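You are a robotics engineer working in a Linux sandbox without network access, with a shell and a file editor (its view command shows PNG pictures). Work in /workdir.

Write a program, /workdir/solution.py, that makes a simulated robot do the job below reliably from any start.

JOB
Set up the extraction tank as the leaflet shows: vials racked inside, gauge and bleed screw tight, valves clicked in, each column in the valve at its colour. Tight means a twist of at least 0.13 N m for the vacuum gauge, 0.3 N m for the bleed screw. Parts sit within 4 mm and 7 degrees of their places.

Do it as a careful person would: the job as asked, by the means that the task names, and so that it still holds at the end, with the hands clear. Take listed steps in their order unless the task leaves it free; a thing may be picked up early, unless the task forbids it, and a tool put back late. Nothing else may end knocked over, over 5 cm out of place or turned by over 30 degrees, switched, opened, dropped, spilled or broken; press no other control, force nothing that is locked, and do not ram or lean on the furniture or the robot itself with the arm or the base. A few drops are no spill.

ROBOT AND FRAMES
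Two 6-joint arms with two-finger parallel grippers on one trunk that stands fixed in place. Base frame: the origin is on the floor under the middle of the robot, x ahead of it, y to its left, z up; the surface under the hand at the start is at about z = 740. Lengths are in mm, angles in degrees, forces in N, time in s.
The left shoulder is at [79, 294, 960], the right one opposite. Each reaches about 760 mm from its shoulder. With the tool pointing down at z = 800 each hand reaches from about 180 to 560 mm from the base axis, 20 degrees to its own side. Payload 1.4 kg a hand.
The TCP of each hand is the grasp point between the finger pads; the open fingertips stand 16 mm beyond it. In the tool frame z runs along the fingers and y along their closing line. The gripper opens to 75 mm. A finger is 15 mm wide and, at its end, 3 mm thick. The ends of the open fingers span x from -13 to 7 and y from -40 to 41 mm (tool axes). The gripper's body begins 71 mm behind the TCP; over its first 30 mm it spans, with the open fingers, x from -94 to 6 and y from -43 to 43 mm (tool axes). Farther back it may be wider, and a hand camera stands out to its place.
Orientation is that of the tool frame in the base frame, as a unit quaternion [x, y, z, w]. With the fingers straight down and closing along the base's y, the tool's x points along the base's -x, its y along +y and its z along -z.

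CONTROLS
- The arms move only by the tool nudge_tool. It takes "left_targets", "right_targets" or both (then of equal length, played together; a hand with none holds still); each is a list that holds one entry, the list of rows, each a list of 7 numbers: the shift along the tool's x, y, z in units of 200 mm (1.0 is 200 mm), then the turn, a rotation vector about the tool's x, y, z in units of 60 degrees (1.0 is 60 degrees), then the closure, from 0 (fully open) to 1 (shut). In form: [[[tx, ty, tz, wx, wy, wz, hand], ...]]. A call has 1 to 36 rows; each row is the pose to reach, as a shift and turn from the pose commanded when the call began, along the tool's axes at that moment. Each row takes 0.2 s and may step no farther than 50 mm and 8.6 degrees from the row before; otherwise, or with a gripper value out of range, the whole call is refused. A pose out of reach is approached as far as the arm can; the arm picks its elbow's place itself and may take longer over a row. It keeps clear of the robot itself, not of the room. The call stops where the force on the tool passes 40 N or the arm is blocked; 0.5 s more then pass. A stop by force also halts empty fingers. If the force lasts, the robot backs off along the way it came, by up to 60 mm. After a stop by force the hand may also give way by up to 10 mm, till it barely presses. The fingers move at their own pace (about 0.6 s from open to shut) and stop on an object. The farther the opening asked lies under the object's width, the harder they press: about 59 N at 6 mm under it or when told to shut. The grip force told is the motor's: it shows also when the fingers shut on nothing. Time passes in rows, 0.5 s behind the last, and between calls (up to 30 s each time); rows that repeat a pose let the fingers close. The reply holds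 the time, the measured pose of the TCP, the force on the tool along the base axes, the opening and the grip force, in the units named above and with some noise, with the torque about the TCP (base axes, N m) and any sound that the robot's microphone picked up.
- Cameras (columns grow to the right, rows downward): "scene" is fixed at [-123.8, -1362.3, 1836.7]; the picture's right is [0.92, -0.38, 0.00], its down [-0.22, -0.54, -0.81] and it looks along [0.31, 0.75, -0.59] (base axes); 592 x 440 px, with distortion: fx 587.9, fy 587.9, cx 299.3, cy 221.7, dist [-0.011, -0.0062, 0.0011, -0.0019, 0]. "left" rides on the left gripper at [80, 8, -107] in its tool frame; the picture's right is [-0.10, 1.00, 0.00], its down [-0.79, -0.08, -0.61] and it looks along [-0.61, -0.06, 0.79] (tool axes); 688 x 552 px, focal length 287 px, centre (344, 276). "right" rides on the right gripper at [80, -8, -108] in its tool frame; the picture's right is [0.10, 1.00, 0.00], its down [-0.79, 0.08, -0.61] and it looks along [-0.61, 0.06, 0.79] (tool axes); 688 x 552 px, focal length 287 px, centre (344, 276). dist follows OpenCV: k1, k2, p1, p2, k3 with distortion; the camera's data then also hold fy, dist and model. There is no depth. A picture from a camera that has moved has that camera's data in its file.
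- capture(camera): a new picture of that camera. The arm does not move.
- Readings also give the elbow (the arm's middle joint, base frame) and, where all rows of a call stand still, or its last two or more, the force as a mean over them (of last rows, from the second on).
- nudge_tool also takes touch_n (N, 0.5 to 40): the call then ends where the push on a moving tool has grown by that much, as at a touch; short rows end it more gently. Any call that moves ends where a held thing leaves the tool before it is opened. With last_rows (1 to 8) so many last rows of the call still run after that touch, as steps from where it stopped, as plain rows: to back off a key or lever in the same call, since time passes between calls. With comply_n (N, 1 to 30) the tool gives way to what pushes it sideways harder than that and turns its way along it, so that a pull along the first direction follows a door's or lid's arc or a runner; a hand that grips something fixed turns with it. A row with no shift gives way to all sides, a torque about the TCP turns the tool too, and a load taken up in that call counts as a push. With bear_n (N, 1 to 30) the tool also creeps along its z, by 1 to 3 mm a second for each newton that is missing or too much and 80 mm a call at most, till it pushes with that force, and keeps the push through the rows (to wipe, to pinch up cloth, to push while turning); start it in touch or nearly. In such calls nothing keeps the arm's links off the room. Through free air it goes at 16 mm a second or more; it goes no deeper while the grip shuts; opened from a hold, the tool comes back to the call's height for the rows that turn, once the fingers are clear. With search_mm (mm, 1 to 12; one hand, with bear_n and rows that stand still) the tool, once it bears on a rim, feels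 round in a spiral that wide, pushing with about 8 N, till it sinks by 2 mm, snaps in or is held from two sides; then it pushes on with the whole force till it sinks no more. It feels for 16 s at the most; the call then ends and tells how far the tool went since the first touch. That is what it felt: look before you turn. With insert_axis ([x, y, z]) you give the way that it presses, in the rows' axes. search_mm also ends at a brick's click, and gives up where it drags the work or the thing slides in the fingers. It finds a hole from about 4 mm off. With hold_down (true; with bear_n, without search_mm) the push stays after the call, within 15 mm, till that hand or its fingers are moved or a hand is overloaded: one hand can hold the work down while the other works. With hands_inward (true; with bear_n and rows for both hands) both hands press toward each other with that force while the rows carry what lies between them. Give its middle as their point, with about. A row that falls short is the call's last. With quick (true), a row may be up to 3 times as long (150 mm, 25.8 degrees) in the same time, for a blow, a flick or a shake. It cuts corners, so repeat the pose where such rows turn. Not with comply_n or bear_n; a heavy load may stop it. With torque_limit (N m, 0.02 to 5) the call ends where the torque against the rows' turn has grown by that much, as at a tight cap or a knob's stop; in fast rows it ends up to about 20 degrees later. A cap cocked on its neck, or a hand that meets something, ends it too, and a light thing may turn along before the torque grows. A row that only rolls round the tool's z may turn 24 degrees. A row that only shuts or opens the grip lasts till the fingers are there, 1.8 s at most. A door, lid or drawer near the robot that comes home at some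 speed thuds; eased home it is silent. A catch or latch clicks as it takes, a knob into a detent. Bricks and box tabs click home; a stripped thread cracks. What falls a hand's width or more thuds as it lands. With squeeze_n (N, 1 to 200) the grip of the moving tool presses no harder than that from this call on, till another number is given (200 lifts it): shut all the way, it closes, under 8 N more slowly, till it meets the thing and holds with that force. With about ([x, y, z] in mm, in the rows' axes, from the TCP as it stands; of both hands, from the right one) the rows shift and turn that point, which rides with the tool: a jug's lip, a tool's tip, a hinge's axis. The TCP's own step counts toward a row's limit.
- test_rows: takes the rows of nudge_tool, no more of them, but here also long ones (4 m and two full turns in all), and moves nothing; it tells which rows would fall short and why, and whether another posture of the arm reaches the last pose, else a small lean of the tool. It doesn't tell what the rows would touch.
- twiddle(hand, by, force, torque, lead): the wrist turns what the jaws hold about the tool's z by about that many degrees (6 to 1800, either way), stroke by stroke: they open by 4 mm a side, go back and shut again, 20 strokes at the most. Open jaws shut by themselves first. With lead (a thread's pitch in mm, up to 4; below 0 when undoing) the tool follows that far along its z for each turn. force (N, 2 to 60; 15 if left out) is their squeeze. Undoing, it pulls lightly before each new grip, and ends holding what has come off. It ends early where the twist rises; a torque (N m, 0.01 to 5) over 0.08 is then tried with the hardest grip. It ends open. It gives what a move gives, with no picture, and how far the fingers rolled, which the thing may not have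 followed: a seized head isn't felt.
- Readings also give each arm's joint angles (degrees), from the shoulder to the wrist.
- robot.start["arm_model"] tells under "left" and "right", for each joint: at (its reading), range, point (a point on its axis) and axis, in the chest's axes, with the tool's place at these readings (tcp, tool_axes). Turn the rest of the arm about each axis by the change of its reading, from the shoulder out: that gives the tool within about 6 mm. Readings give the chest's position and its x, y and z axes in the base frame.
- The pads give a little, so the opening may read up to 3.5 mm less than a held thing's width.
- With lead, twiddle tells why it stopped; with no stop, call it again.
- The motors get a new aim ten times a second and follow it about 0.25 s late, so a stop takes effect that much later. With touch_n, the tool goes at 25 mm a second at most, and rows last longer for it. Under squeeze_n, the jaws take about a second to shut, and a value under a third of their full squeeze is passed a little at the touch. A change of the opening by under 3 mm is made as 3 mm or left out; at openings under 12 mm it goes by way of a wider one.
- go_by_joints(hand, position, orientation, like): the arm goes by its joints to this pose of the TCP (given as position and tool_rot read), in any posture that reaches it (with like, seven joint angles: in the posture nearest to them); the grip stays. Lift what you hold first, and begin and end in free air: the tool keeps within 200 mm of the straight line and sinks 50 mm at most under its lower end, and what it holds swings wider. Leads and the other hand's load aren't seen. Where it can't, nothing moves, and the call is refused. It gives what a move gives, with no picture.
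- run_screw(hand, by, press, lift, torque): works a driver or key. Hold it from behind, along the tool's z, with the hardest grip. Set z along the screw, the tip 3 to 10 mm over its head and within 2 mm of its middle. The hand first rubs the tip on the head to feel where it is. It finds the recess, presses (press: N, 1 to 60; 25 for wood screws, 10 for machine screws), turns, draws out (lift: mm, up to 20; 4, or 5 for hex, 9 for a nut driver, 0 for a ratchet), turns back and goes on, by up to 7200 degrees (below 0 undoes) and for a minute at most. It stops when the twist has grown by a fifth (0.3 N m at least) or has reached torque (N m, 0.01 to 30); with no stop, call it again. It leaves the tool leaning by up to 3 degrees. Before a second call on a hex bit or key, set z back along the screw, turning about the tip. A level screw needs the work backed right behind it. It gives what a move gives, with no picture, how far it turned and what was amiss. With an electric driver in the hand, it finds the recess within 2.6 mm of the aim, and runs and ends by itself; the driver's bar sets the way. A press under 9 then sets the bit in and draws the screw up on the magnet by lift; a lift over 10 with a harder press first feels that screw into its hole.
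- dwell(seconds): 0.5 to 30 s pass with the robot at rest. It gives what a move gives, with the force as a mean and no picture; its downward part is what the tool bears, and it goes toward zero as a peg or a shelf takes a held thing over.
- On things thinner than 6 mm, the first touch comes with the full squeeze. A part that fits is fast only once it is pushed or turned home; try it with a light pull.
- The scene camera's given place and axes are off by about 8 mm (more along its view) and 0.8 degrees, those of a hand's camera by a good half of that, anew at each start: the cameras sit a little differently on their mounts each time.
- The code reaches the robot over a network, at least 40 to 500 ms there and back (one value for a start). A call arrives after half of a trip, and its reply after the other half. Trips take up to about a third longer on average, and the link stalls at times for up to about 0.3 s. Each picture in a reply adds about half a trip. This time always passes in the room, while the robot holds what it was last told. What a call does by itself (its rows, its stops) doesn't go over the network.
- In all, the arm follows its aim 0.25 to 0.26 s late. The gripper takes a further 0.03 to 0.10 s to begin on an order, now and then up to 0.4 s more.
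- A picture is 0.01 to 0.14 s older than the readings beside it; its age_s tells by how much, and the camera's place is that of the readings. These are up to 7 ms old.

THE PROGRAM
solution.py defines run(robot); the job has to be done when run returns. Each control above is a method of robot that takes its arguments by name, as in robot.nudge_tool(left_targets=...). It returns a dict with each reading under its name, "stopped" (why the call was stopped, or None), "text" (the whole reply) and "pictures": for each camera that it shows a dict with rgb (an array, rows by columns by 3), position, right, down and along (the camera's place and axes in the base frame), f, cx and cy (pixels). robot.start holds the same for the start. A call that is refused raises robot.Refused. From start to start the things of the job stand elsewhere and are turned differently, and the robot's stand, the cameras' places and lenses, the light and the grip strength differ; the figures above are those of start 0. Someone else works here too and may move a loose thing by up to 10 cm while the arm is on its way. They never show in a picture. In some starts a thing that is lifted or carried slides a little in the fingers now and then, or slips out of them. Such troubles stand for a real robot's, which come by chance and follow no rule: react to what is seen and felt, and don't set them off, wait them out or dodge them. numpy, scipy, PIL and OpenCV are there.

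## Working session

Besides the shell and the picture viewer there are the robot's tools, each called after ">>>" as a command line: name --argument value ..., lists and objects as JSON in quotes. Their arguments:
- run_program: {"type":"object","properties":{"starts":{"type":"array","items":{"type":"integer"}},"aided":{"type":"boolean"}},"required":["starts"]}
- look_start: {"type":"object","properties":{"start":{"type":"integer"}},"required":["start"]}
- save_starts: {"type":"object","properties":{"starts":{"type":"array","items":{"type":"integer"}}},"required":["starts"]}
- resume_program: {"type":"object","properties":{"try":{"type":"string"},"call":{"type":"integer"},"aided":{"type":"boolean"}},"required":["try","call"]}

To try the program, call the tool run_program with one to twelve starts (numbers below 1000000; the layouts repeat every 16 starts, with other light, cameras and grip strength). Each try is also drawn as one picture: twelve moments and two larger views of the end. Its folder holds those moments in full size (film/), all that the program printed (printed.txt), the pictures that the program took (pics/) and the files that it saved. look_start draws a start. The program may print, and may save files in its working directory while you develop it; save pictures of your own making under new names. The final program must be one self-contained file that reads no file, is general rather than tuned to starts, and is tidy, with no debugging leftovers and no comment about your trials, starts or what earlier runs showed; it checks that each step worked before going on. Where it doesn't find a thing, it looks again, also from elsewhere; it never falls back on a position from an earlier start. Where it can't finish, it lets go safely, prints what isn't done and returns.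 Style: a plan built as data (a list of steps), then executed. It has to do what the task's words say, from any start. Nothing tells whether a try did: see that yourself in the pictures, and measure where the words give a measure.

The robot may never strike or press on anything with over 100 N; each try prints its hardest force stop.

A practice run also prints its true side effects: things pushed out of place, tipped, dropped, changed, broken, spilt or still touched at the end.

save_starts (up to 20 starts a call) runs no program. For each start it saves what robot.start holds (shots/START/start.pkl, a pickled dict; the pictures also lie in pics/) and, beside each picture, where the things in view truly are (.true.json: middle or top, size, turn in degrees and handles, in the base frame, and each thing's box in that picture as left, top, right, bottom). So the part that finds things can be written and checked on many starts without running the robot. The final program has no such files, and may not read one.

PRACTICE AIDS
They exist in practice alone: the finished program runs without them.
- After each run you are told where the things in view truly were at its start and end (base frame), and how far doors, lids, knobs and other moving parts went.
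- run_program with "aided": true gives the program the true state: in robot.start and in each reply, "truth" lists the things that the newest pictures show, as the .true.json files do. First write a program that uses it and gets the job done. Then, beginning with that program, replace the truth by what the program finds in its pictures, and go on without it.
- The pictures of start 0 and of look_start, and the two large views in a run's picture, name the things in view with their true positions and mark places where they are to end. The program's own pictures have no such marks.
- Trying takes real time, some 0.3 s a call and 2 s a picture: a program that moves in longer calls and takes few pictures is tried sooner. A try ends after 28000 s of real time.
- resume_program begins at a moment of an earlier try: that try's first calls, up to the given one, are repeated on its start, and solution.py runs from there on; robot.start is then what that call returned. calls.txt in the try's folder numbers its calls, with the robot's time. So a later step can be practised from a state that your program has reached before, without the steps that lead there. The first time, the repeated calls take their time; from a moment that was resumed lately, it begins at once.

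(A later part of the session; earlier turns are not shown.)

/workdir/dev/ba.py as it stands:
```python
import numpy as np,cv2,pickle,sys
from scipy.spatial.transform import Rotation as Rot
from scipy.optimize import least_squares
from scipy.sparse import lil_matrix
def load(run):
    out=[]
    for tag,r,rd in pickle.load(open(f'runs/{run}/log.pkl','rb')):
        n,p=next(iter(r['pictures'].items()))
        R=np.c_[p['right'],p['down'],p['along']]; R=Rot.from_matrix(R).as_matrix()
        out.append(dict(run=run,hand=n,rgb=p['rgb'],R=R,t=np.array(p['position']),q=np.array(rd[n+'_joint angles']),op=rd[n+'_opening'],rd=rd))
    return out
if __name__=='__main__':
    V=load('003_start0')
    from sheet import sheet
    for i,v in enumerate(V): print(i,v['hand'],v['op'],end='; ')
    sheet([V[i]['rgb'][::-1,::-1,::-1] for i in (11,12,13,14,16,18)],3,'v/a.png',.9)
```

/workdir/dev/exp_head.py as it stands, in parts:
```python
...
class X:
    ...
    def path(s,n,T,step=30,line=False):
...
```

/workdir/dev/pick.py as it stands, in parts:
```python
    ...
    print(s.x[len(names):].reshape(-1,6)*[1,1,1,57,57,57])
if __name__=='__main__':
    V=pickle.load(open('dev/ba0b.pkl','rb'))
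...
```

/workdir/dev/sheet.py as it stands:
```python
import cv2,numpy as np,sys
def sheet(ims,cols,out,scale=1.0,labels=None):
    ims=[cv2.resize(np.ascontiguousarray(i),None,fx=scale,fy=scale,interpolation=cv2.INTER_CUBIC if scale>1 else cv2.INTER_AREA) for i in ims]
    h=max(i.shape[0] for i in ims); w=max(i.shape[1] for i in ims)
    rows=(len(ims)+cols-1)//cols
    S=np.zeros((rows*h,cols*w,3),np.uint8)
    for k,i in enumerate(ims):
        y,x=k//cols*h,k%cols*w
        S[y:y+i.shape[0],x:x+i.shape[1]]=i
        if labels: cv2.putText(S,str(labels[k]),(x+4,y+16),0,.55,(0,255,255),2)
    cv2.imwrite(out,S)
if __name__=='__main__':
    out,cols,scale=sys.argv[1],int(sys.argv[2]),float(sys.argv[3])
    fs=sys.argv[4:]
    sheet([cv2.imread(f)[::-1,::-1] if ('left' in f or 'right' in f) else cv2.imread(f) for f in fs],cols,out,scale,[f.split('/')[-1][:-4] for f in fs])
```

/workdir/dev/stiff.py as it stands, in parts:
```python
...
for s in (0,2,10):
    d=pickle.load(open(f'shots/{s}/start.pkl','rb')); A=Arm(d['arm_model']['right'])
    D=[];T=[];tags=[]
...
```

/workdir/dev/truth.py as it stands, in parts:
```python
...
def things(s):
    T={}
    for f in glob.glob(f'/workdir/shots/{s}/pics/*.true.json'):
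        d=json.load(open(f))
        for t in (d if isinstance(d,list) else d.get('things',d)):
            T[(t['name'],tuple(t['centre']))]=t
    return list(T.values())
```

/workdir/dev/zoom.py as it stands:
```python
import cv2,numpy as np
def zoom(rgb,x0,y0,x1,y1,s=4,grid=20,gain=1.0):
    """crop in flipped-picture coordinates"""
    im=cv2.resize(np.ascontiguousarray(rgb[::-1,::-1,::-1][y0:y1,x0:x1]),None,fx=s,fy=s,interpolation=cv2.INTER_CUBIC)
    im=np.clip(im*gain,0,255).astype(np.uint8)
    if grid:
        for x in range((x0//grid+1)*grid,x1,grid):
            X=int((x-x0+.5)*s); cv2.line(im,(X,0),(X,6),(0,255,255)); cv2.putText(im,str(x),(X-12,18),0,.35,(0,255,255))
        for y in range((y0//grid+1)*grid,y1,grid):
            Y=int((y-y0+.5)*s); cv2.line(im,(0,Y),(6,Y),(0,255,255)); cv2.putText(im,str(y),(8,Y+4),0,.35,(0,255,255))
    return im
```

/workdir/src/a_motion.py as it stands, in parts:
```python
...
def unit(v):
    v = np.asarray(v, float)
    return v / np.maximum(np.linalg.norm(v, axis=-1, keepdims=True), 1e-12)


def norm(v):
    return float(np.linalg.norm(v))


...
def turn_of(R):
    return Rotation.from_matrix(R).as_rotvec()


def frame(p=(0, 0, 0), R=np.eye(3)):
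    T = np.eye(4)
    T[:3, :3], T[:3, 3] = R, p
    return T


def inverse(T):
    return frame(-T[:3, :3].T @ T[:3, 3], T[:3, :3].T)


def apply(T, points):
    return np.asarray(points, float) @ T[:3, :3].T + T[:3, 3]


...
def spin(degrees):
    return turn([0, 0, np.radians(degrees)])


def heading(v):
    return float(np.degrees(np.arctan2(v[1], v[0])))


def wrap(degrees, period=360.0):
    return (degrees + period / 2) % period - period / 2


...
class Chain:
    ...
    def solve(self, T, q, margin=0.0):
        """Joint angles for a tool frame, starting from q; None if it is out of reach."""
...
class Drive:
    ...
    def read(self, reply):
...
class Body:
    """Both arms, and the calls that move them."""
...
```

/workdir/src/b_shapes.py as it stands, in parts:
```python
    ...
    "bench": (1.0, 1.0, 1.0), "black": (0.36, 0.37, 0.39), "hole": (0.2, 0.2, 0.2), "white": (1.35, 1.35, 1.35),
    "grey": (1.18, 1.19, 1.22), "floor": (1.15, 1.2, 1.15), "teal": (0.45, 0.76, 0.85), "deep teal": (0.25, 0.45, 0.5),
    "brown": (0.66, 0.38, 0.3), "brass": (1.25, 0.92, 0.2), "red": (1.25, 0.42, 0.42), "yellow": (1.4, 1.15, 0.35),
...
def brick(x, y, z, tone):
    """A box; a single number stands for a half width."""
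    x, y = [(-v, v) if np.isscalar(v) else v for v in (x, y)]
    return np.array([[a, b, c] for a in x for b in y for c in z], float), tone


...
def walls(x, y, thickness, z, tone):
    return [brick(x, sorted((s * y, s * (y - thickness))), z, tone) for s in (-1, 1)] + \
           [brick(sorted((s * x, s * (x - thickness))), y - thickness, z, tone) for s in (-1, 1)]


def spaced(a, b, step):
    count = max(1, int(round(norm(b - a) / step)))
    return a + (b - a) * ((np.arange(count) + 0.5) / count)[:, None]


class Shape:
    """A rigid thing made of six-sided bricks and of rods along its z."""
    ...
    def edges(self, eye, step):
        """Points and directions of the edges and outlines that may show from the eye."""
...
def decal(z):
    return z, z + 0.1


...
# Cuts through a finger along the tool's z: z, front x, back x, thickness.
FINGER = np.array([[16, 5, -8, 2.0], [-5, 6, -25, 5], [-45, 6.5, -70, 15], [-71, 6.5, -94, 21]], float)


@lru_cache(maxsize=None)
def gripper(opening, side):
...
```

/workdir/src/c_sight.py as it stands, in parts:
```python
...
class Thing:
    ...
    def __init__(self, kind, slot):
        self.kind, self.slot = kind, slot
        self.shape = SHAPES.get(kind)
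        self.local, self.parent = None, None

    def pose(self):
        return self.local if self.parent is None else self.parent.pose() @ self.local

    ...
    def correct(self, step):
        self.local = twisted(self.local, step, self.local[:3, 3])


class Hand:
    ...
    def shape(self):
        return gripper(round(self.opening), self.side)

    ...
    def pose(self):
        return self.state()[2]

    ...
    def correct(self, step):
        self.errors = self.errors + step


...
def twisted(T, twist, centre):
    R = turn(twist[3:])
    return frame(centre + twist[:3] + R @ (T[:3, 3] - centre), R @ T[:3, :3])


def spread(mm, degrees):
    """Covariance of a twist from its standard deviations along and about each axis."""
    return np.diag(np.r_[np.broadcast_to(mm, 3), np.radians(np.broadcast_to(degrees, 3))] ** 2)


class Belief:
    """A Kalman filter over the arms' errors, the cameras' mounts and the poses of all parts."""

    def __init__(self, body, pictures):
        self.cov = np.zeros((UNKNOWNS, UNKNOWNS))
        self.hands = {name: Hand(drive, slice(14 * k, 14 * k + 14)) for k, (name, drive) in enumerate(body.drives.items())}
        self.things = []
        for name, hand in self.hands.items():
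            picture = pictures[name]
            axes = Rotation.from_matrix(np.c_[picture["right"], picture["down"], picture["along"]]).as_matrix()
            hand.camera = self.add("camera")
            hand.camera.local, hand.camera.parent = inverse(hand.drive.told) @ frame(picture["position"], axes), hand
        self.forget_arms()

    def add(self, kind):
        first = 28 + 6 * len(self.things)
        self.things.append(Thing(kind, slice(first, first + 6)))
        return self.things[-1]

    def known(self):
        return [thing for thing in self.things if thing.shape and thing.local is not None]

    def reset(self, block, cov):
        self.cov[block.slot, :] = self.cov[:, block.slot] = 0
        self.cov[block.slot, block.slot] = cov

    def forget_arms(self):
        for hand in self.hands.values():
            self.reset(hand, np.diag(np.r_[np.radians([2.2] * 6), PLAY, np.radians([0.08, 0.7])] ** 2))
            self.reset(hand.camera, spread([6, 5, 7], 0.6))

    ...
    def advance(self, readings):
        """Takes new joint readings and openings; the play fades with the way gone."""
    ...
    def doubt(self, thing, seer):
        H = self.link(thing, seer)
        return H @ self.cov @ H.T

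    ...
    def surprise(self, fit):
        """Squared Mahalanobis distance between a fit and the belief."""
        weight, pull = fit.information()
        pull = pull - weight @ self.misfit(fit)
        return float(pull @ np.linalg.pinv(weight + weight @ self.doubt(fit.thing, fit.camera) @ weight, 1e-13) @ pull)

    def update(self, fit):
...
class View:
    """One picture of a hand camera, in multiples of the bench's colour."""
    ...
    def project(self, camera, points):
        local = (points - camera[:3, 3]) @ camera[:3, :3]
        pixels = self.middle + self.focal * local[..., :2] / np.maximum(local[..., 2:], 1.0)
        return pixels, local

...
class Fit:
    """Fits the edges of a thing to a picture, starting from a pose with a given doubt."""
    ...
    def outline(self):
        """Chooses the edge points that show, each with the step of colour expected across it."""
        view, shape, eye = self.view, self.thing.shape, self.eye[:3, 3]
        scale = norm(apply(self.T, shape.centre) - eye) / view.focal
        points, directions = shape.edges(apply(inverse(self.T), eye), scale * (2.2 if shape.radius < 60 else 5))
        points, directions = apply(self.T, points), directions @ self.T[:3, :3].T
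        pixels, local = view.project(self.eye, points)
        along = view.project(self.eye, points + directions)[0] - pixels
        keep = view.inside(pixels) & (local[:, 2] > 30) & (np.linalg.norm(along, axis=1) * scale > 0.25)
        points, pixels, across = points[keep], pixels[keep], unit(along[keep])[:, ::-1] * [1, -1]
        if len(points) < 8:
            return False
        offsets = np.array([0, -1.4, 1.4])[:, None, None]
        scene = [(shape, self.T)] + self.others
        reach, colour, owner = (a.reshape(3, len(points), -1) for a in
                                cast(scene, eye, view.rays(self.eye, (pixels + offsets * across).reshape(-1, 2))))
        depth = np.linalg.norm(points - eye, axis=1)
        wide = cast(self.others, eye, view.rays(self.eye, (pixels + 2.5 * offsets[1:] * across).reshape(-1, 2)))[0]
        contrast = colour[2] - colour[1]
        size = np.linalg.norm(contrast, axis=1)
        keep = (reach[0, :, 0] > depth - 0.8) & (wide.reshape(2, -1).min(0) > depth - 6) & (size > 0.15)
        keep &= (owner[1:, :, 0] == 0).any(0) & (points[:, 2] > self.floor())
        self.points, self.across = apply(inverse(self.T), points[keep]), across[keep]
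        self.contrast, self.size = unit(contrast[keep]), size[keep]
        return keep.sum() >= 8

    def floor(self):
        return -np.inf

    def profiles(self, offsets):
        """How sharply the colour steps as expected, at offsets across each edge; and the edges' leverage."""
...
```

```bash
cd /workdir && cat >> src/c_sight.py <<'E'


class FingerFit(Fit):
    """Fits the outline of a hand's own open fingers, which tells how its camera is mounted."""

    def outline(self):
        hand, points, across = self.thing, [], []
        for sign in (-1, 1):
            outer = np.c_[FINGER[:, 1], sign * (hand.opening / 2 + FINGER[:, 3]), FINGER[:, 0]]
            inner = np.c_[FINGER[:, 2], np.full(len(FINGER), sign * hand.opening / 2), FINGER[:, 0]]
            for line, outward in ((outer[1:-1], sign), (inner[1:-1], -sign)):
                for a, b in zip(line, line[1:]):
                    points.append(spaced(a, b, 1.5))
                    ends = self.view.project(self.eye, apply(self.T, [a, b, a + [0, outward, 0]]))[0]
                    normal = unit(ends[1] - ends[0])[::-1] * [1, -1]
                    across.append(np.tile(normal * np.sign(normal @ (ends[2] - ends[0])), (len(points[-1]), 1)))
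        self.points, self.across = np.vstack(points), np.vstack(across)
        self.contrast, self.size = np.tile(unit([1, 1, 1]), (len(self.points), 1)), np.full(len(self.points), 0.9)
        return True
E
cat > dev/lib.py <<'E'
"""loads src/*.py into one namespace; offline stubs"""
import glob,pickle,sys,types,numpy as np,cv2,os
np.set_printoptions(precision=2,suppress=True,linewidth=190)
sys.path.insert(0,'/workdir/dev')
for _f in sorted(glob.glob('/workdir/src/*.py')): exec(compile(open(_f).read(),_f,'exec'))
from sheet import sheet
class FakeRobot:
    def __init__(s,start): s.start=start
def offline(start):
    body=Body(FakeRobot(start)); return body,Belief(body,start['pictures'])
def draw(view,fits,s=2,gain=150,crop=None):
    im=cv2.resize(np.clip(view.image*gain,0,255).astype(np.uint8)[...,::-1],None,fx=s,fy=s,interpolation=cv2.INTER_CUBIC)
    im=np.ascontiguousarray(im)
    for f in fits:
        if not hasattr(f,'errors'): continue
        px=view.project(np.eye(4),apply(f.relative,f.points))[0]
        for p,e,u in zip(px,f.errors,f.sure):
            c=(0,255,0) if abs(e)<.6 and u>.5 else (0,255,255) if abs(e)<1.2 and u>.5 else (0,0,255)
            cv2.circle(im,tuple(np.round(((p+.5)*s-.5)*16).astype(int)),int(8*s**.5),c,-1,cv2.LINE_AA,4)
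    if crop is not None:
        x,y,r=crop; x=int(np.clip(x,r,688-r)); y=int(np.clip(y,r,552-r)); im=im[(y-r)*s:(y+r)*s,(x-r)*s:(x+r)*s]
    return np.ascontiguousarray(im[::-1,::-1])
E
cat > dev/fingers.py <<'E'
from lib import *
import lib
from scipy.optimize import least_squares
from scipy.sparse import lil_matrix
from ba import load
# silhouette points: flood the dark gripper, take subpixel boundary per row near predicted edges
cams=[]
def edges_of(view,hand,mount,op,F):
    out=[]
    for sign in (-1,1):
        for kind in (0,1):
            z=np.linspace(12,-58,70); I=lambda c:np.interp(-z,-F[:,0],F[:,c])
            P=np.c_[I(1),sign*(op/2+I(3)),z] if kind==0 else np.c_[I(2),0*z+sign*op/2,z]
            px=view.project(mount,P)[0]; o=sign if kind==0 else -sign
            if op<60 and (kind==1 and op<40 or kind==0 and op<10): continue
            for p in px:
                r=int(round(p[1])); 
                if kind==1 and r>345: continue
                x=np.arange(-R,R+1)*o+int(round(p[0])); L=view.image[r,x].mean(1); g=L[2:]-L[:-2]; k=g.argmax()
                if 2<=k<len(g)-2 and g[k]>.16 and L[max(k-3,0)]<.5 and L[min(k+4,len(L)-1)]>.7:
                    d=.5*(g[k+1]-g[k-1])/(2*g[k]-g[k+1]-g[k-1]); out.append((sign,kind,op,x[k+1]+o*d,r))
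    return out
F=np.array([[16,5,-8,2.0],[11,6.5,-12,3],[3,6.5,-18,4],[-5,6.5,-25,5],[-15,6.5,-36,7.5],[-30,6.5,-53,11],[-45,6.5,-70,15],[-58,6.5,-83,18],[-71,6.5,-94,21]],float)
for s in range(16):
    st=pickle.load(open(f'shots/{s}/start.pkl','rb')); body,B=offline(st)
    for n,h in B.hands.items():
        V=[(View(h,st['pictures'][n],None),75.)]
        if os.path.exists(f'runs/006_start{s}/pics.pkl'): V+=[(View(h,p['pic'],None),75.) for p in pickle.load(open(f'runs/006_start{s}/pics.pkl','rb'))['pics'] if p['hand']==n][:3]
        if s in (0,2,4,10):
            seen=set()
            for v in load(f'003_start{s}'):
                if v['hand']==n and 10<v['op']<70 and round(v['op']) not in seen:
                    seen.add(round(v['op'])); V.append((View(h,dict(rgb=v['rgb'],f=287,cx=344,cy=276),None,V[0][0].grey),v['op']))
        lib.FINGER=F
        m0=h.camera.local.copy()
        for v,op in V[:1]:
            f=FingerFit(v,h,h.pose(),B.doubt(h,h.camera),[]); B.update(f)
        cams.append(dict(s=s,n=n,V=V,m0=m0,m=h.camera.local.copy(),h=h))
X=np.array([np.r_[c['m'][:3,3]-c['m0'][:3,3],turn_of(c['m'][:3,:3]@c['m0'][:3,:3].T)] for c in cams])
mount=lambda c,x:twisted(c['m0'],x,c['m0'][:3,3])
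K=len(F)-2
for R in (8,5,3):
    for c,x in zip(cams,X): c['E']=np.array([e for v,op in c['V'] for e in edges_of(v,c['h'],mount(c,x),op,F)])
    def table(p):
        G=F.copy(); G[1:-1,2]=p[:K]; G[1:-1,3]=p[K:2*K]; return G
    def res(p,split=False):
        G=table(p); out=[]
        for c,x in zip(cams,p[2*K:].reshape(-1,6)):
            M=mount(c,x); E=c['E']; r=np.zeros(len(E))
            for key in np.unique(E[:,:3],axis=0):
                sign,kind,op=key; m=(E[:,:3]==key).all(1)
                P=np.c_[G[:,1],sign*(op/2+G[:,3]),G[:,0]] if kind==0 else np.c_[G[:,2],0*G[:,0]+sign*op/2,G[:,0]]
                px=c['V'][0][0].project(M,P)[0]; r[m]=(E[m,3]-np.interp(E[m,4],px[:,1],px[:,0]))*(sign if kind==0 else -sign)
            out.append(np.r_[r,x/[5,5,5,.01,.01,.01]*.7])
        return out if split else np.concatenate(out)
    p=np.r_[F[1:-1,2],F[1:-1,3],X.ravel()]
    o=res(p,True); S=lil_matrix((sum(map(len,o)),len(p)),dtype=int); a=0
    for k,r in enumerate(o): S[a:a+len(r),:2*K]=1; S[a:a+len(r),2*K+6*k:2*K+6*k+6]=1; a+=len(r)
    sol=least_squares(res,p,jac_sparsity=S,loss='soft_l1',f_scale=.7,x_scale='jac',max_nfev=25,tr_options=dict(atol=1e-10,btol=1e-10,maxiter=2000)); p=sol.x
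    F=table(p); X=p[2*K:].reshape(-1,6); print(R,np.median(np.abs(sol.fun)))
print(F); print('mean',X.mean(0)*[1,1,1,57,57,57],'sd',X.std(0)*[1,1,1,57,57,57])
print(np.array([np.median(np.abs(r)) for r in res(p,True)]))
pickle.dump({(c['s'],c['n']):mount(c,x) for c,x in zip(cams,X)},open('dev/mounts.pkl','wb'))
print(X[:,:3].round(1).T)
E
time python3 dev/fingers.py
```

```text
8 0.1288354995407417
5 0.14944483328258684
3 0.11150405074613445
[[ 16.     5.    -8.     2.  ]
 [ 11.     6.5   -6.28   2.76]
 [  3.     6.5  -13.92   4.21]
 [ -5.     6.5  -19.87   5.62]
 [-15.     6.5  -26.13   7.57]
 [-30.     6.5  -34.04  13.91]
 [-45.     6.5  -44.39  20.36]
 [-58.     6.5  -83.    24.2 ]
 [-71.     6.5  -94.    21.  ]]
mean [ 0.01 -0.08 -2.21  0.07 -0.16 -0.01] sd [3.83 2.13 5.11 0.34 0.29 0.44]
[0.12 0.12 0.1  0.12 0.12 0.13 0.09 0.11 0.11 0.11 0.1  0.12 0.09 0.12 0.08 0.1  0.11 0.13 0.11 0.1  0.13 0.12 0.08 0.12 0.13 0.14 0.12 0.09 0.1  0.11 0.08 0.11]
[[ -1.8   9.4   5.6  -0.6   0.1   5.7   2.9   1.1  -2.6   2.4  -1.6   3.   -0.5   9.    0.1  -0.2   5.7  -4.8  -2.7  -2.7  -3.    0.1  -2.2  -3.3   3.4  -2.5  -4.4  -0.2  -4.5  -3.   -1.6
   -6. ]
 [  2.5  -1.3   1.4  -2.7  -1.8   0.    3.1  -3.6  -4.3  -0.1  -0.8  -2.5  -3.5  -2.6   0.8   2.    2.1  -0.9   2.7   1.    1.9  -0.7  -1.1  -0.5  -0.7  -1.9   1.5  -0.3   1.3  -0.4   2.4
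    4.6]
 [ -9.9  -5.5  -5.8  -3.9  -8.4  -7.8  -0.7  -2.6   2.2  -7.1   6.1  -3.8   3.8 -10.9  -6.8  -4.5  -5.9  13.1   1.1  -2.3  -1.7   3.   -0.7   3.5  -6.1  -1.7   3.3  -5.1   0.5  -1.8   2.5
   -6.8]]
real	0m22.575s
user	0m29.004s
sys	0m0.913s
```

```bash
cd /workdir && cat > dev/t.py <<'E'
from lib import *
M=pickle.load(open('dev/mounts.pkl','rb')); ims=[]
for s in (0,2,5,8):
    D=pickle.load(open(f'runs/006_start{s}/pics.pkl','rb')); body,B=offline(D['start'])
    for k in (2,5):
      p=D['pics'][k]; n=p['hand']; v=View(B.hands[n],p['pic'],None)
      for sign in (-1,1):
        c=v.project(M[s,n],np.array([[5,sign*37.5,10.]]))[0][0].astype(int); S=10
        im=cv2.resize(np.clip(v.image[c[1]-18:c[1]+18,c[0]-18:c[0]+18,::-1]*190,0,255).astype(np.uint8),None,fx=S,fy=S,interpolation=cv2.INTER_CUBIC)
        for P,col in (([[6.5,sign*37.5,z] for z in (8,10,12,14,16)],(0,255,0)),([[x,sign*37.5,16] for x in (4,2,0,-2,-4,-6)],(0,0,255))):
            for q in v.project(M[s,n],np.array(P))[0]: cv2.circle(im,tuple(((q-c+18.5)*S).astype(int)),3,col,-1)
        ims.append(im[::-1,::-1])
sheet(ims[:8],4,'v/a.png')
E
python3 dev/t.py
```

```text
(no output)
```

View /workdir/v/a.png

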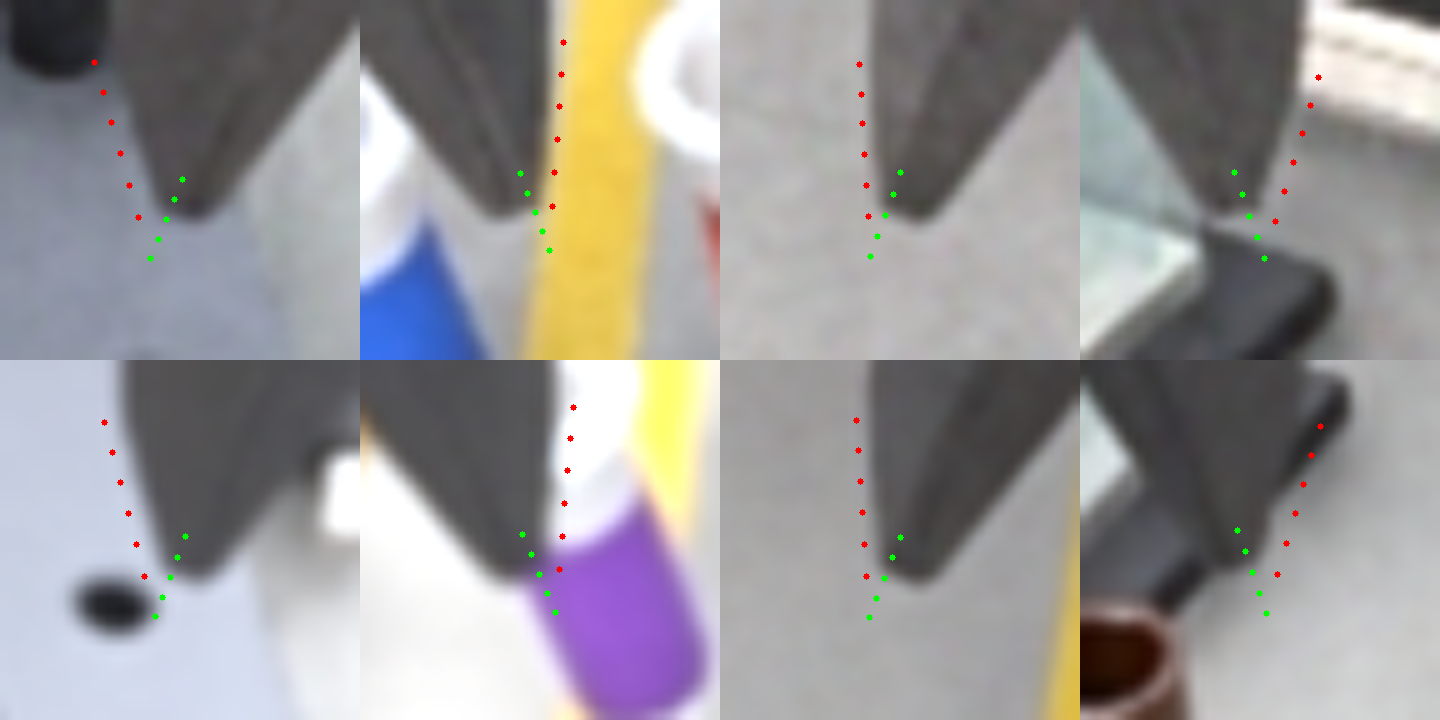

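```bash
cd /workdir && python3 - <<'E'
p='/workdir/src/b_shapes.py'; s=open(p).read()
a=s.index("FINGER = "); b=s.index("@lru_cache")
s=s[:a]+'''FINGER = np.array([[16, 4, -3, 2], [11, 6.5, -6.3, 2.76], [3, 6.5, -13.9, 4.21], [-5, 6.5, -19.9, 5.62],
                   [-15, 6.5, -26.1, 7.57], [-30, 6.5, -34, 13.9], [-45, 6.5, -44.4, 20.4], [-71, 6.5, -94, 24]])


'''+s[b:]
open(p,'w').write(s)
E
cat >> dev/lib.py <<'E'
KIND={'vacuum tank':'tank','vial rack':'rack','tank lid':'lid','collection vial':'vial','vacuum gauge':'gauge','bleed screw':'screw'}
def true_things(s):
    from truth import things
    out=[]; cols=None
    for t in things(s%16):
        if t['name'] in KIND: out.append((KIND[t['name']],frame([*t['centre'][:2],t['foot_top_z'][0]],spin(t['yaw']))))
    return out
def readings_of(p): return {n:(q,p['opening'] if n==p['hand'] else 75.) for n,q in p['qs'].items()}
def scene_of(B,thing): return [(t.shape,t.pose()) for t in B.known()+list(B.hands.values()) if t is not thing]
E
cat > dev/cal.py <<'E'
from lib import *
import time
def survey(s,verbose=False,fingers=True):
    D=pickle.load(open(f'runs/006_start{s}/pics.pkl','rb')); body,B=offline(D['start'])
    TT=sorted(true_things(s),key=lambda t:['lid','rack','tank','vial','gauge','screw'].index(t[0]))
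    for k,T in TT: B.put(B.add(k),T,spread([6,6,.3],[.1,.1,2]))
    V=[View(B.hands[p['hand']],p['pic'],readings_of(p)) for p in D['pics']]
    for rep in range(2):
        out=[]
        if rep:
            B.forget_arms()
            for t in B.known(): B.reset(t,spread([6,6,.3],[.1,.1,2]))
        for v in V:
            B.advance(v.readings); h=v.hand; fits=[]
            if fingers:
              f=FingerFit(v,h,h.pose(),B.doubt(h,h.camera),[])
              if f.support>.5: B.update(f)
              fits.append(f)
            for t in B.known():
                if t.shape.radius<60 and not rep: continue
                f=Fit(v,t,t.pose(),B.doubt(t,h.camera) if not rep else spread(2,.5),scene_of(B,t))
                if f.amount<(25 if t.shape.radius>60 else 8): continue
                f.sur=B.surprise(f)
                if f.support>.5 and f.sur<40: B.update(f)
                fits.append(f)
            out.append((v,fits))
            if verbose and rep: print(h.name[0],' '.join('%s:%d/%.2f/%.0f'%(getattr(f.thing,'kind','F')[:2],f.amount,f.support,getattr(f,'sur',0)) for f in fits))
    return B,TT,out
if __name__=='__main__':
  for s in map(int,sys.argv[1:]):
    t0=time.time(); B,TT,out=survey(s,s==int(sys.argv[1]))
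    print(s,'%.1fs'%(time.time()-t0),' '.join('%s%s'%(k[:2],(t.pose()[:3,3]-T[:3,3]).round(1)) for t,(k,T) in zip(B.known(),TT) if k!='vial'))
    for h in B.hands.values(): print('  ',np.degrees(h.errors[[0,1,2,3,4,5,12,13]]))
    if s==int(sys.argv[1]): sheet([draw(v,f) for v,f in (out[0],out[9])],1,'v/a.png')
E
python3 dev/cal.py 2 0 8
```

```text
l F:168/0.95/0 li:233/0.94/0 ra:124/0.50/16 ta:407/0.67/1 vi:31/0.48/2 vi:58/0.72/3 vi:56/0.61/4 vi:59/0.67/5 ga:70/0.85/3 sc:21/0.84/3
r F:168/0.96/0 li:307/0.86/1 ra:74/0.82/2 ta:360/0.67/19 vi:95/0.72/38 vi:92/0.48/10 vi:88/0.51/4 ga:107/0.98/17 sc:51/0.80/9
l F:168/0.92/0 li:234/0.89/18 ra:106/0.67/30 ta:216/0.60/27
r F:168/0.83/0 li:246/0.95/22 ra:87/0.71/10 ta:227/0.65/47 vi:106/0.33/2 vi:101/0.42/8 vi:79/0.61/15 vi:23/0.26/9 vi:39/0.67/4 ga:70/0.90/5 sc:56/0.70/3
l F:168/0.93/0 li:200/0.81/8 ta:318/0.54/14 vi:17/0.32/0
r F:168/0.94/0 li:213/0.83/8 ta:336/0.67/17 vi:98/0.32/5 vi:113/0.49/5 vi:108/0.54/4 vi:74/0.57/5 ga:145/0.99/8 sc:69/0.82/4
l F:168/0.89/0 li:134/0.89/12 ra:98/0.79/11 ta:295/0.53/15 vi:49/0.76/4
r F:168/0.93/0 li:158/0.89/15 ra:119/0.79/10 ta:340/0.61/25 vi:107/0.53/10 vi:109/0.68/8 vi:106/0.50/5 vi:99/0.57/5 vi:62/0.49/5 ga:52/0.99/1 sc:64/0.87/6
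l F:168/0.95/0 li:101/0.72/5 ta:219/0.62/6
r F:168/0.97/0 li:333/0.92/68 ra:119/0.51/25 ta:414/0.60/96 vi:80/0.77/2 vi:90/0.61/6 vi:80/0.57/11 vi:78/0.71/11 vi:71/0.70/14 ga:89/0.91/18 sc:26/0.96/5
2 2.8s li[-12.9   3.5  -1. ] ra[-14.1   2.6   1. ] ta[-11.3   6.6   0. ] ga[-7.8  3.2 -0.3] sc[-9.   3.4 -0.3]
   [-0.01  0.98  0.49  3.09  2.94  1.19 -0.05  1.55]
   [ 1.73  0.15  0.55  1.45  1.91  0.64 -0.    0.72]
0 2.5s li[-9.1 -1.1 -0.8] ra[-9.  -2.4  0.8] ta[-6.5  0.2  0.2] ga[-3.9 -1.2 -0.1] sc[-5.7 -0.4 -0.2]
   [-0.1   2.95  0.22  2.69  1.27  3.19 -0.16  1.98]
   [ 0.8  -0.29  0.33  0.27  2.09 -0.21  0.04  1.57]
8 2.6s li[ 0.2 -7.3 -0.6] ra[-0.3 -4.   0.6] ta[  3.  -10.7   0.3] ga[-5.7 -8.9 -0.1] sc[-4.3 -7.8 -0.4]
   [ 2.05 -0.01 -0.36 -1.88  2.71  3.89 -0.01  1.05]
   [-0.89  1.07  0.77  0.51  1.74  2.12 -0.09  0.46]
```

View /workdir/v/a.png

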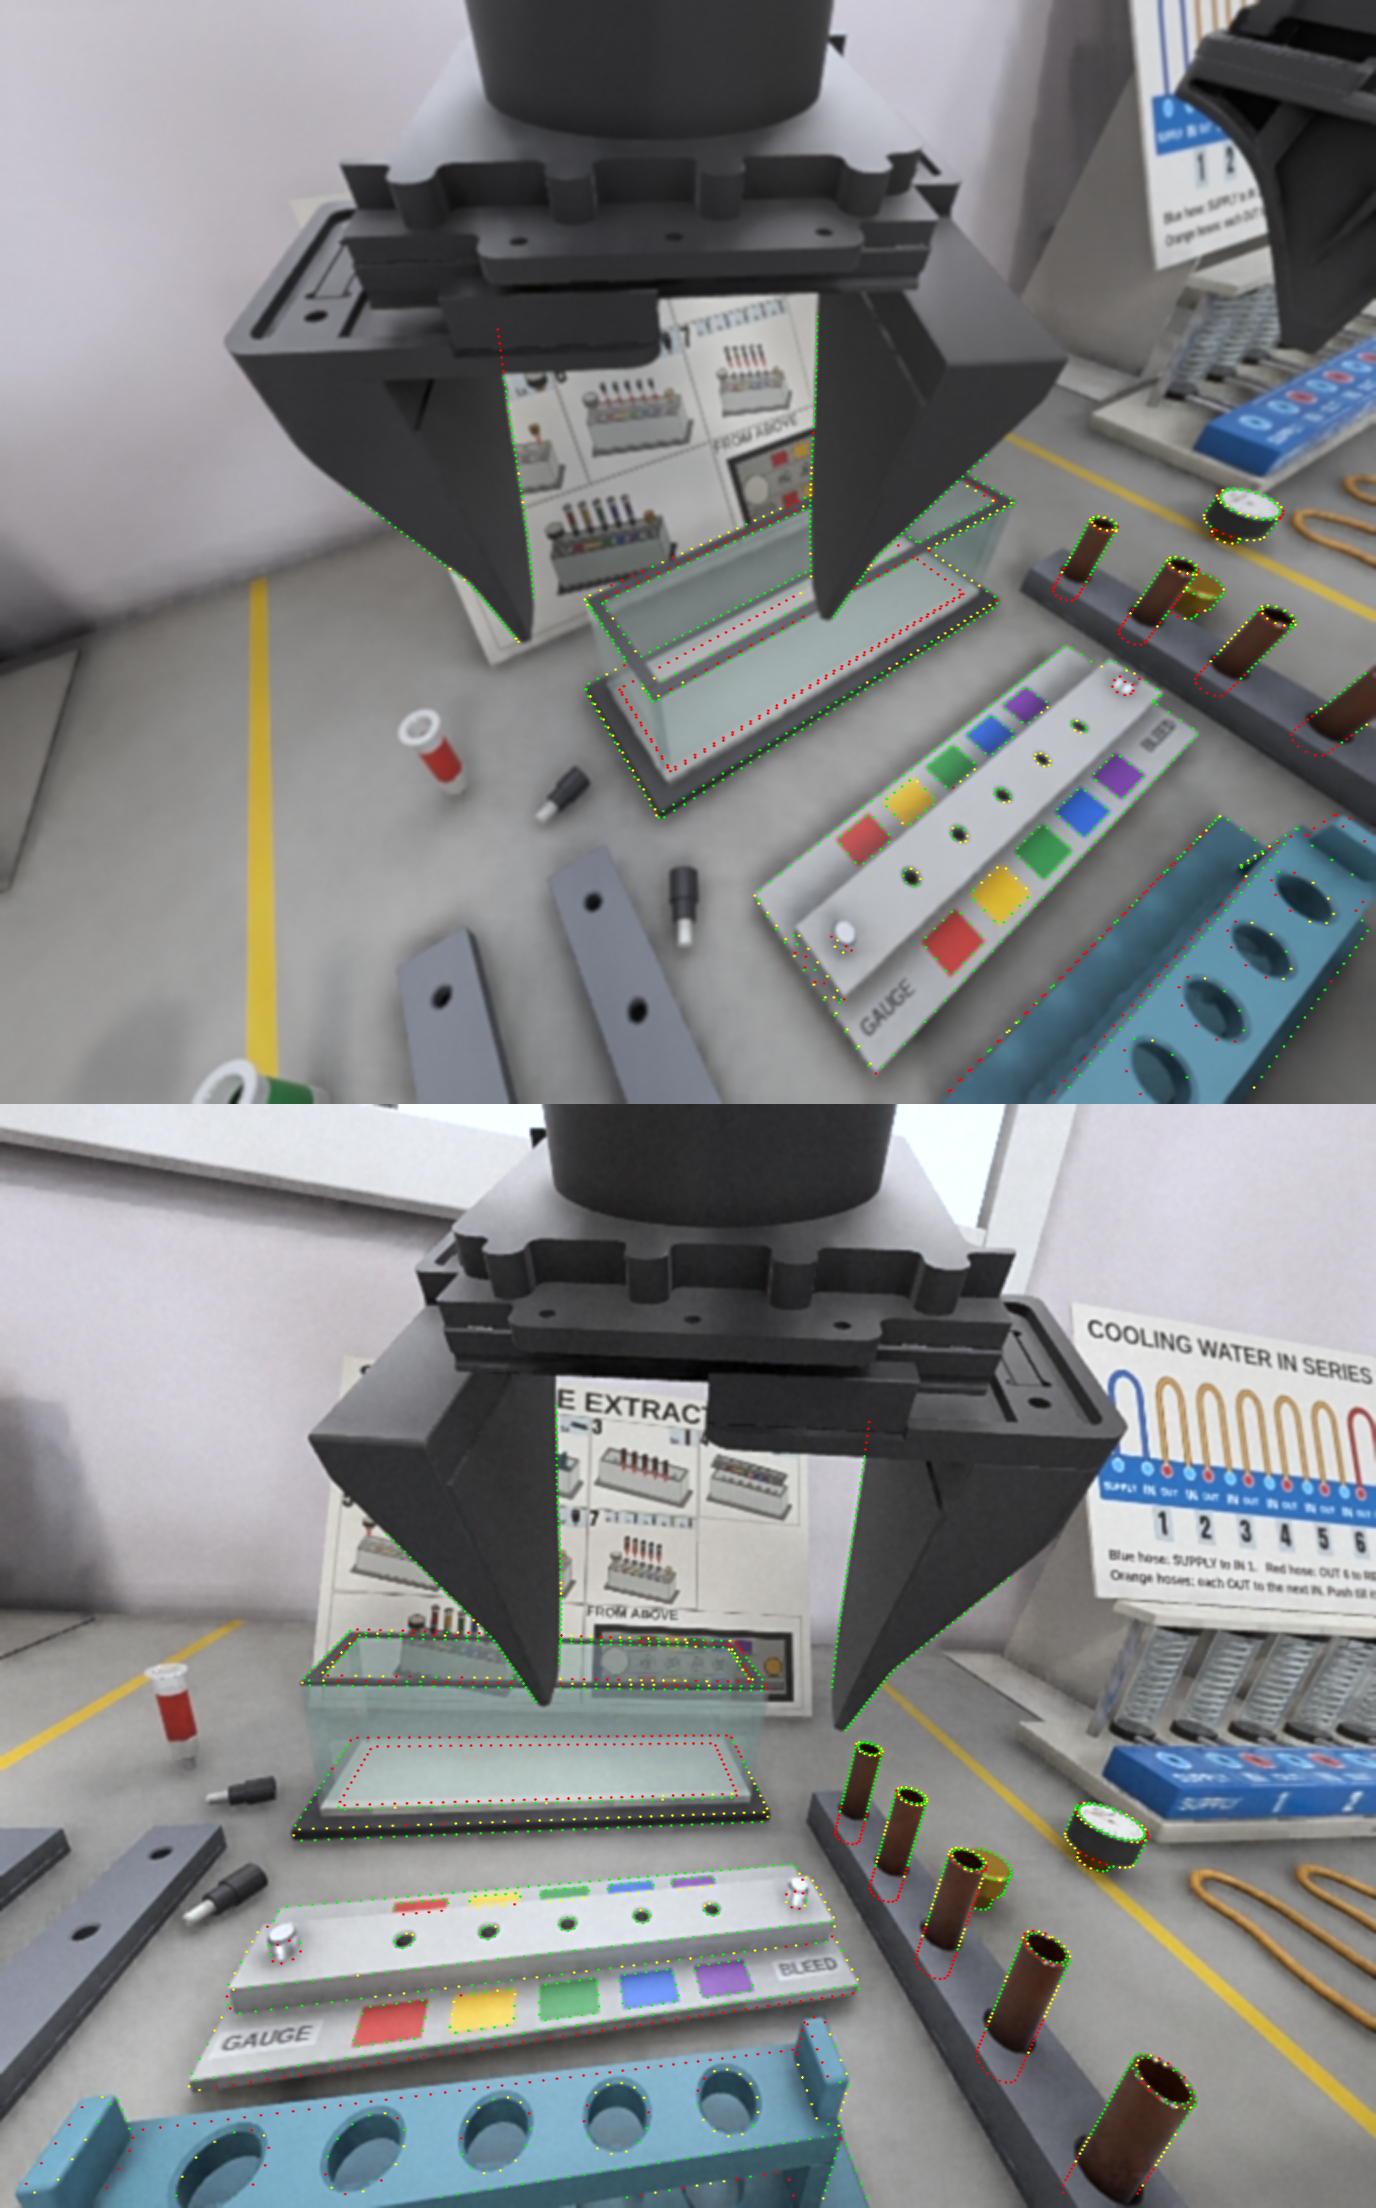

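```bash
cd /workdir && python3 - <<'E'
p='/workdir/src/c_sight.py'; s=open(p).read()
s=s.replace("(points[:, 2] > self.floor())","(points[:, 2] > self.thing.sunk_to)").replace('''    def floor(self):
        return -np.inf

''','').replace('''        self.local, self.parent = None, None
''','''        self.local, self.parent = None, None
        self.sunk_to = 0.0                        # the height up to which a holder hides it
''')
open(p,'w').write(s)
E
cat > dev/dims.py <<'E'
from lib import *
import lib,cal
from scipy.spatial import cKDTree
P0=dict(tb=8,fx=130,fy=39,fz=12,rx=130,ry=39,rw=6.5,rz0=93,rz1=96,
 kb=3,kx=100,ky=14,kl=8.8,ku0=37,ku1=51,kt=94,kty=10,ktz=70,kh=9.5,kpitch=34,
 l0=8.7,l1=14,bx=127,by=14.75,bz=27,pw=12,p0=19,p1=35,port=3.8,stud=112,sr=5,pitch=34,
 vr=8,vh=6.8,gn=9,gz=13,gr=20,gd=18,sn=9,sz=13,sr2=13)
def build(p):
    g=types.SimpleNamespace(**p); KS=[g.kpitch*(k-2) for k in range(5)]; LS=[g.pitch*(k-2) for k in range(5)]
    return {"tank": Shape(brick(142, 50, (0, g.tb), "black"), brick(g.fx, g.fy, (g.tb, g.fz), "floor"), *walls(g.rx, g.ry, g.rw, (g.rz0, g.rz1), "black")),
    "rack": Shape(brick(121, 30, (0, g.kb), "teal"), brick(g.kx, g.ky, (g.kb, g.kl), "teal"), brick(g.kx, g.ky, (g.ku0, g.ku1), "teal"),
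                  *[brick(sorted((g.kt * s, g.kx * s)), g.ky, (g.kl, g.ku0), "teal") for s in (-1, 1)],
                  *[brick(sorted((g.kt * s, g.kx * s)), g.kty, (g.ku1, g.ktz), "teal") for s in (-1, 1)],
                  *[rod(g.kh, decal(g.ku1), "deep teal", x) for x in KS]),
    "lid": Shape(brick(122, 31, (0, g.l0), "black"), brick(130, 39, (g.l0, g.l1), "grey"), brick(g.bx, g.by, (g.l1, g.bz), "grey"),
                 *[brick((x - g.pw, x + g.pw), y, decal(g.l1), colour) for x, colour in zip(LS, COLOURS) for y in ((-g.p1, -g.p0), (g.p0, g.p1))],
                 *[rod(g.port, decal(g.bz), "hole", x) for x in LS], *[rod(g.sr, (g.bz, 37), "grey", x) for x in (-g.stud, g.stud)]),
    "vial": Shape(rod(g.vr, (0, 66), "brown"), rod(g.vh, decal(66), "hole")),
    "gauge": Shape(rod(g.gn, (0, g.gz), "brass"), rod(g.gr, (g.gz, 33), "black"), rod(g.gd, decal(33), "white")),
    "screw": Shape(rod(g.sn, (0, g.sz), "brass"), rod(g.sr2, (g.sz, 26), "brass"))}
if __name__=='__main__':
  p=dict(P0); names=list(p); lib.SHAPES.update(build(p)); runs=[]
  for s in (0,1,2,3,5,7,8,10,11):
    B,TT,out=cal.survey(s)
    # move everything so that the lid is where it truly is
    W=TT[0][1]@inverse(B.known()[0].pose()); W=frame(W[:3,3]*[1,1,0],spin(heading(W[:3,0])))
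    cams=[]
    for v,f in out: B.advance(v.readings); cams.append(W@v.hand.camera.local if 0 else W@(f[0].eye if len(f)<2 else f[-1].eye))
    for t,(k,T) in zip(B.known(),TT):
        Q=W@t.pose(); t.local=frame([*Q[:2,3],T[2,3]],spin(heading(Q[:3,0]))); t.sunk_to=768 if k=='vial' else 0
    runs.append(dict(s=s,B=B,TT=TT,V=[v for v,f in out],cams=cams,lens=np.zeros((2,4)),mount={n:h.camera.local.copy() for n,h in B.hands.items()}))
  for it in range(5):
    S=build(p); dS={n:build({**p,n:p[n]+.01}) for n in names}; N=len(names); HH=np.eye(N)/9; gg=np.array([P0[n]-p[n] for n in names])/9; back=[]; errs={}
    for r in runs:
        B=r['B']; TH=B.known(); M=N+6*len(r['V'])+3*len(TH)+8; H=np.zeros((M,M)); g=np.zeros(M); o=N+6*len(r['V'])
        for t in TH: t.shape=S[t.kind]
        for i,(t,(k,T)) in enumerate(zip(TH,r['TT'])):
            w=np.array([1/.4**2]*2+[1/.005**2]); sl=slice(o+3*i,o+3*i+3); H[sl,sl]+=np.diag(w); g[sl]+=w*np.r_[(T[:3,3]-t.local[:3,3])[:2],np.radians(wrap(heading(T[:3,0])-heading(t.local[:3,0])))]
        w=np.tile([1/.03**2,1/3**2,1/3**2,1/1**2],2); H[-8:,-8:]+=np.diag(w); g[-8:]-=w*r['lens'].ravel()
        for j,v in enumerate(r['V']):
            B.advance(v.readings); h=v.hand; c=int(h.name=='right'); L=r['lens'][c]; v.focal=287*(1+L[0]); v.middle=np.array([343.5,275.5])+L[1:3]
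            h.camera.local=inverse(h.pose())@r['cams'][j]; E=r['cams'][j]; sc=[(h.shape,E@inverse(r['mount'][h.name]))]; sl=slice(N+6*j,N+6*j+6); H[sl,sl]+=np.diag([.01]*3+[1e3]*3)
            for i,t in enumerate(TH):
                f=Fit.__new__(Fit); f.view,f.thing,f.eye,f.T=v,t,E,t.pose(); f.others=sc+[(u.shape,u.pose()) for u in TH if u is not t]
                if not f.outline(): continue
                off=np.arange(-4,4.01,.25); st,lev=f.profiles(off); win=(2.5,2,1.5,1,1)[it]
                k=np.clip((st*np.exp(-.5*(off/(1.5*win))**2)).argmax(1),1,len(off)-2); rr=np.arange(len(k))
                for _ in range(6): k=np.clip(k+np.where(np.maximum(st[rr,k+1],st[rr,k-1])>st[rr,k],np.sign(st[rr,k+1]-st[rr,k-1]),0).astype(int),1,len(off)-2)
                sw=np.sign(f.contrast.sum(1)); e=off[k]-L[3]*sw; w=np.clip((st[rr,k]-.02)/(.12*f.size),0,1)*np.minimum(f.size,.7)/.7/(1+(e/win)**2)**2/4
                errs.setdefault(t.kind,[]).extend(np.abs(e[w>.02]))
                J=np.zeros((len(e),M)); X=apply(f.T,f.points); a=lev[:,:3]
                J[:,sl]=-np.c_[a,np.cross(X-E[:3,3],a)]; J[:,o+3*i:o+3*i+3]=np.c_[a[:,:2],np.cross(X-f.T[:3,3],a)[:,2]]
                px=v.project(E,X)[0]; J[:,M-8+4*c:M-4+4*c]=np.c_[((px-v.middle)*f.across).sum(1),f.across,sw]
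                eye=apply(inverse(f.T),E[:3,3]); step=norm(apply(f.T,t.shape.centre)-E[:3,3])/v.focal*(2.2 if t.shape.radius<60 else 5)
                E0=t.shape.edges(eye,step)[0]; idx=cKDTree(E0).query(f.points)[1]
                for m,n in enumerate(names):
                    if np.array_equal(dS[n][t.kind].extremes,t.shape.extremes): continue
                    E1=dS[n][t.kind].edges(eye,step)[0]
                    if len(E1)==len(E0): J[:,m]=(((E1-E0)[idx]/.01@f.T[:3,:3].T)*a).sum(1)
                H+=J.T@(w[:,None]*J); g+=J.T@(w*e)
        A=np.linalg.inv(H[N:,N:]); HH+=H[:N,:N]-H[:N,N:]@A@H[N:,:N]; gg+=g[:N]-H[:N,N:]@A@g[N:]; back.append((A,H[N:,:N],g[N:]))
    d=np.linalg.solve(HH,gg)
    for n,x in zip(names,d): p[n]+=x
    for r,(A,Hx,g) in zip(runs,back):
        x=A@(g-Hx@d); n=len(r['V'])
        for j in range(n): r['cams'][j]=twisted(r['cams'][j],x[6*j:6*j+6],r['cams'][j][:3,3])
        for i,t in enumerate(r['B'].known()): y=x[6*n+3*i:6*n+3*i+3]; t.correct(np.r_[y[:2],0,0,0,y[2]])
        r['lens']+=x[-8:].reshape(2,4); r['cov']=[A[6*j:6*j+6,6*j:6*j+6] for j in range(n)]
    print(it,{k:round(float(np.mean(v)),2) for k,v in errs.items()})
  print({k:round(float(v),1) for k,v in p.items()})
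  print((np.vstack([r['lens'] for r in runs])*[100,1,1,1]).T)
  pickle.dump([dict(s=r['s'],cams=r['cams'],cov=r['cov'],hands=[v.hand.name for v in r['V']],q=[v.readings[v.hand.name][0] for v in r['V']],mount=r['mount'],things=[(t.kind,t.local) for t in r['B'].known()]) for r in runs],open('dev/cams.pkl','wb'))
E
time python3 dev/dims.py
```

```text
0 {'lid': 1.32, 'rack': 1.32, 'tank': 1.19, 'vial': 1.57, 'gauge': 1.58, 'screw': 1.44}
1 {'lid': 0.68, 'rack': 0.82, 'tank': 0.72, 'vial': 0.91, 'gauge': 0.89, 'screw': 0.95}
2 {'lid': 0.48, 'rack': 0.63, 'tank': 0.57, 'vial': 0.65, 'gauge': 0.58, 'screw': 0.73}
3 {'lid': 0.37, 'rack': 0.48, 'tank': 0.4, 'vial': 0.5, 'gauge': 0.44, 'screw': 0.58}
4 {'lid': 0.35, 'rack': 0.47, 'tank': 0.37, 'vial': 0.49, 'gauge': 0.4, 'screw': 0.57}
{'tb': 7.5, 'fx': 130.2, 'fy': 39.1, 'fz': 12.8, 'rx': 129.7, 'ry': 38.0, 'rw': 5.0, 'rz0': 91.4, 'rz1': 94.0, 'kb': 3.2, 'kx': 99.7, 'ky': 13.8, 'kl': 9.1, 'ku0': 33.8, 'ku1': 50.6, 'kt': 92.5, 'kty': 9.5, 'ktz': 69.0, 'kh': 8.5, 'kpitch': 33.9, 'l0': -0.4, 'l1': 11.4, 'bx': 125.6, 'by': 15.1, 'bz': 25.1, 'pw': 11.9, 'p0': 18.9, 'p1': 34.9, 'port': 3.3, 'stud': 111.6, 'sr': 5.3, 'pitch': 34.0, 'vr': 7.3, 'vh': 6.2, 'gn': 9.5, 'gz': 14.4, 'gr': 19.8, 'gd': 18.1, 'sn': 9.3, 'sz': 12.1, 'sr2': 13.1}
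[[-1.14 -0.2   0.57 -0.04 -1.14 -0.09 -0.04 -0.86 -0.34 -0.1   0.73 -0.48 -0.49 -0.45 -0.77 -0.03 -0.36 -0.16]
 [-2.22 -0.63 -0.28  0.18 -0.02 -0.16  0.29 -0.19 -0.5   0.12  0.66  7.58 -0.88  0.67 -0.82  0.38 -0.9  -0.35]
 [ 3.18  2.64  0.77  2.59  1.36  1.54  2.15  0.26  1.01  1.86  1.47  0.08  1.93  0.5   2.15  2.95  2.05  1.87]
 [-0.    0.04 -0.02  0.03 -0.04  0.07  0.07  0.06 -0.1   0.02  0.02  0.04 -0.06 -0.09 -0.07 -0.07  0.02 -0.09]]
real	1m21.959s
user	2m41.589s
sys	0m0.401s
```

```bash
cd /workdir && python3 -c "
import pickle,sys,numpy as np
sys.path.insert(0,'dev')
from sheet import sheet
from zoom import zoom
P=pickle.load(open('runs/006_start2/pics.pkl','rb'))['pics']
Q=pickle.load(open('runs/005_start13/pics.pkl','rb'))['pics']
R=pickle.load(open('runs/005_start6/pics.pkl','rb'))['pics']
g=lambda p,x,y,r=80,s=4: zoom(p['pic']['rgb'],max(x-r,0),max(y-r,0),x+r,y+r,s,0,1.3)
ims=[g(P[9],130,440),g(P[9],400,470),g(P[9],210,320),g(P[1],300,320),g(R[2],500,340),g(R[0],450,240),g(R[1],180,400),g(Q[0],480,330),g(Q[2],480,400)]
sheet(ims,3,'v/a.png')
"
```

```text
(no output)
```

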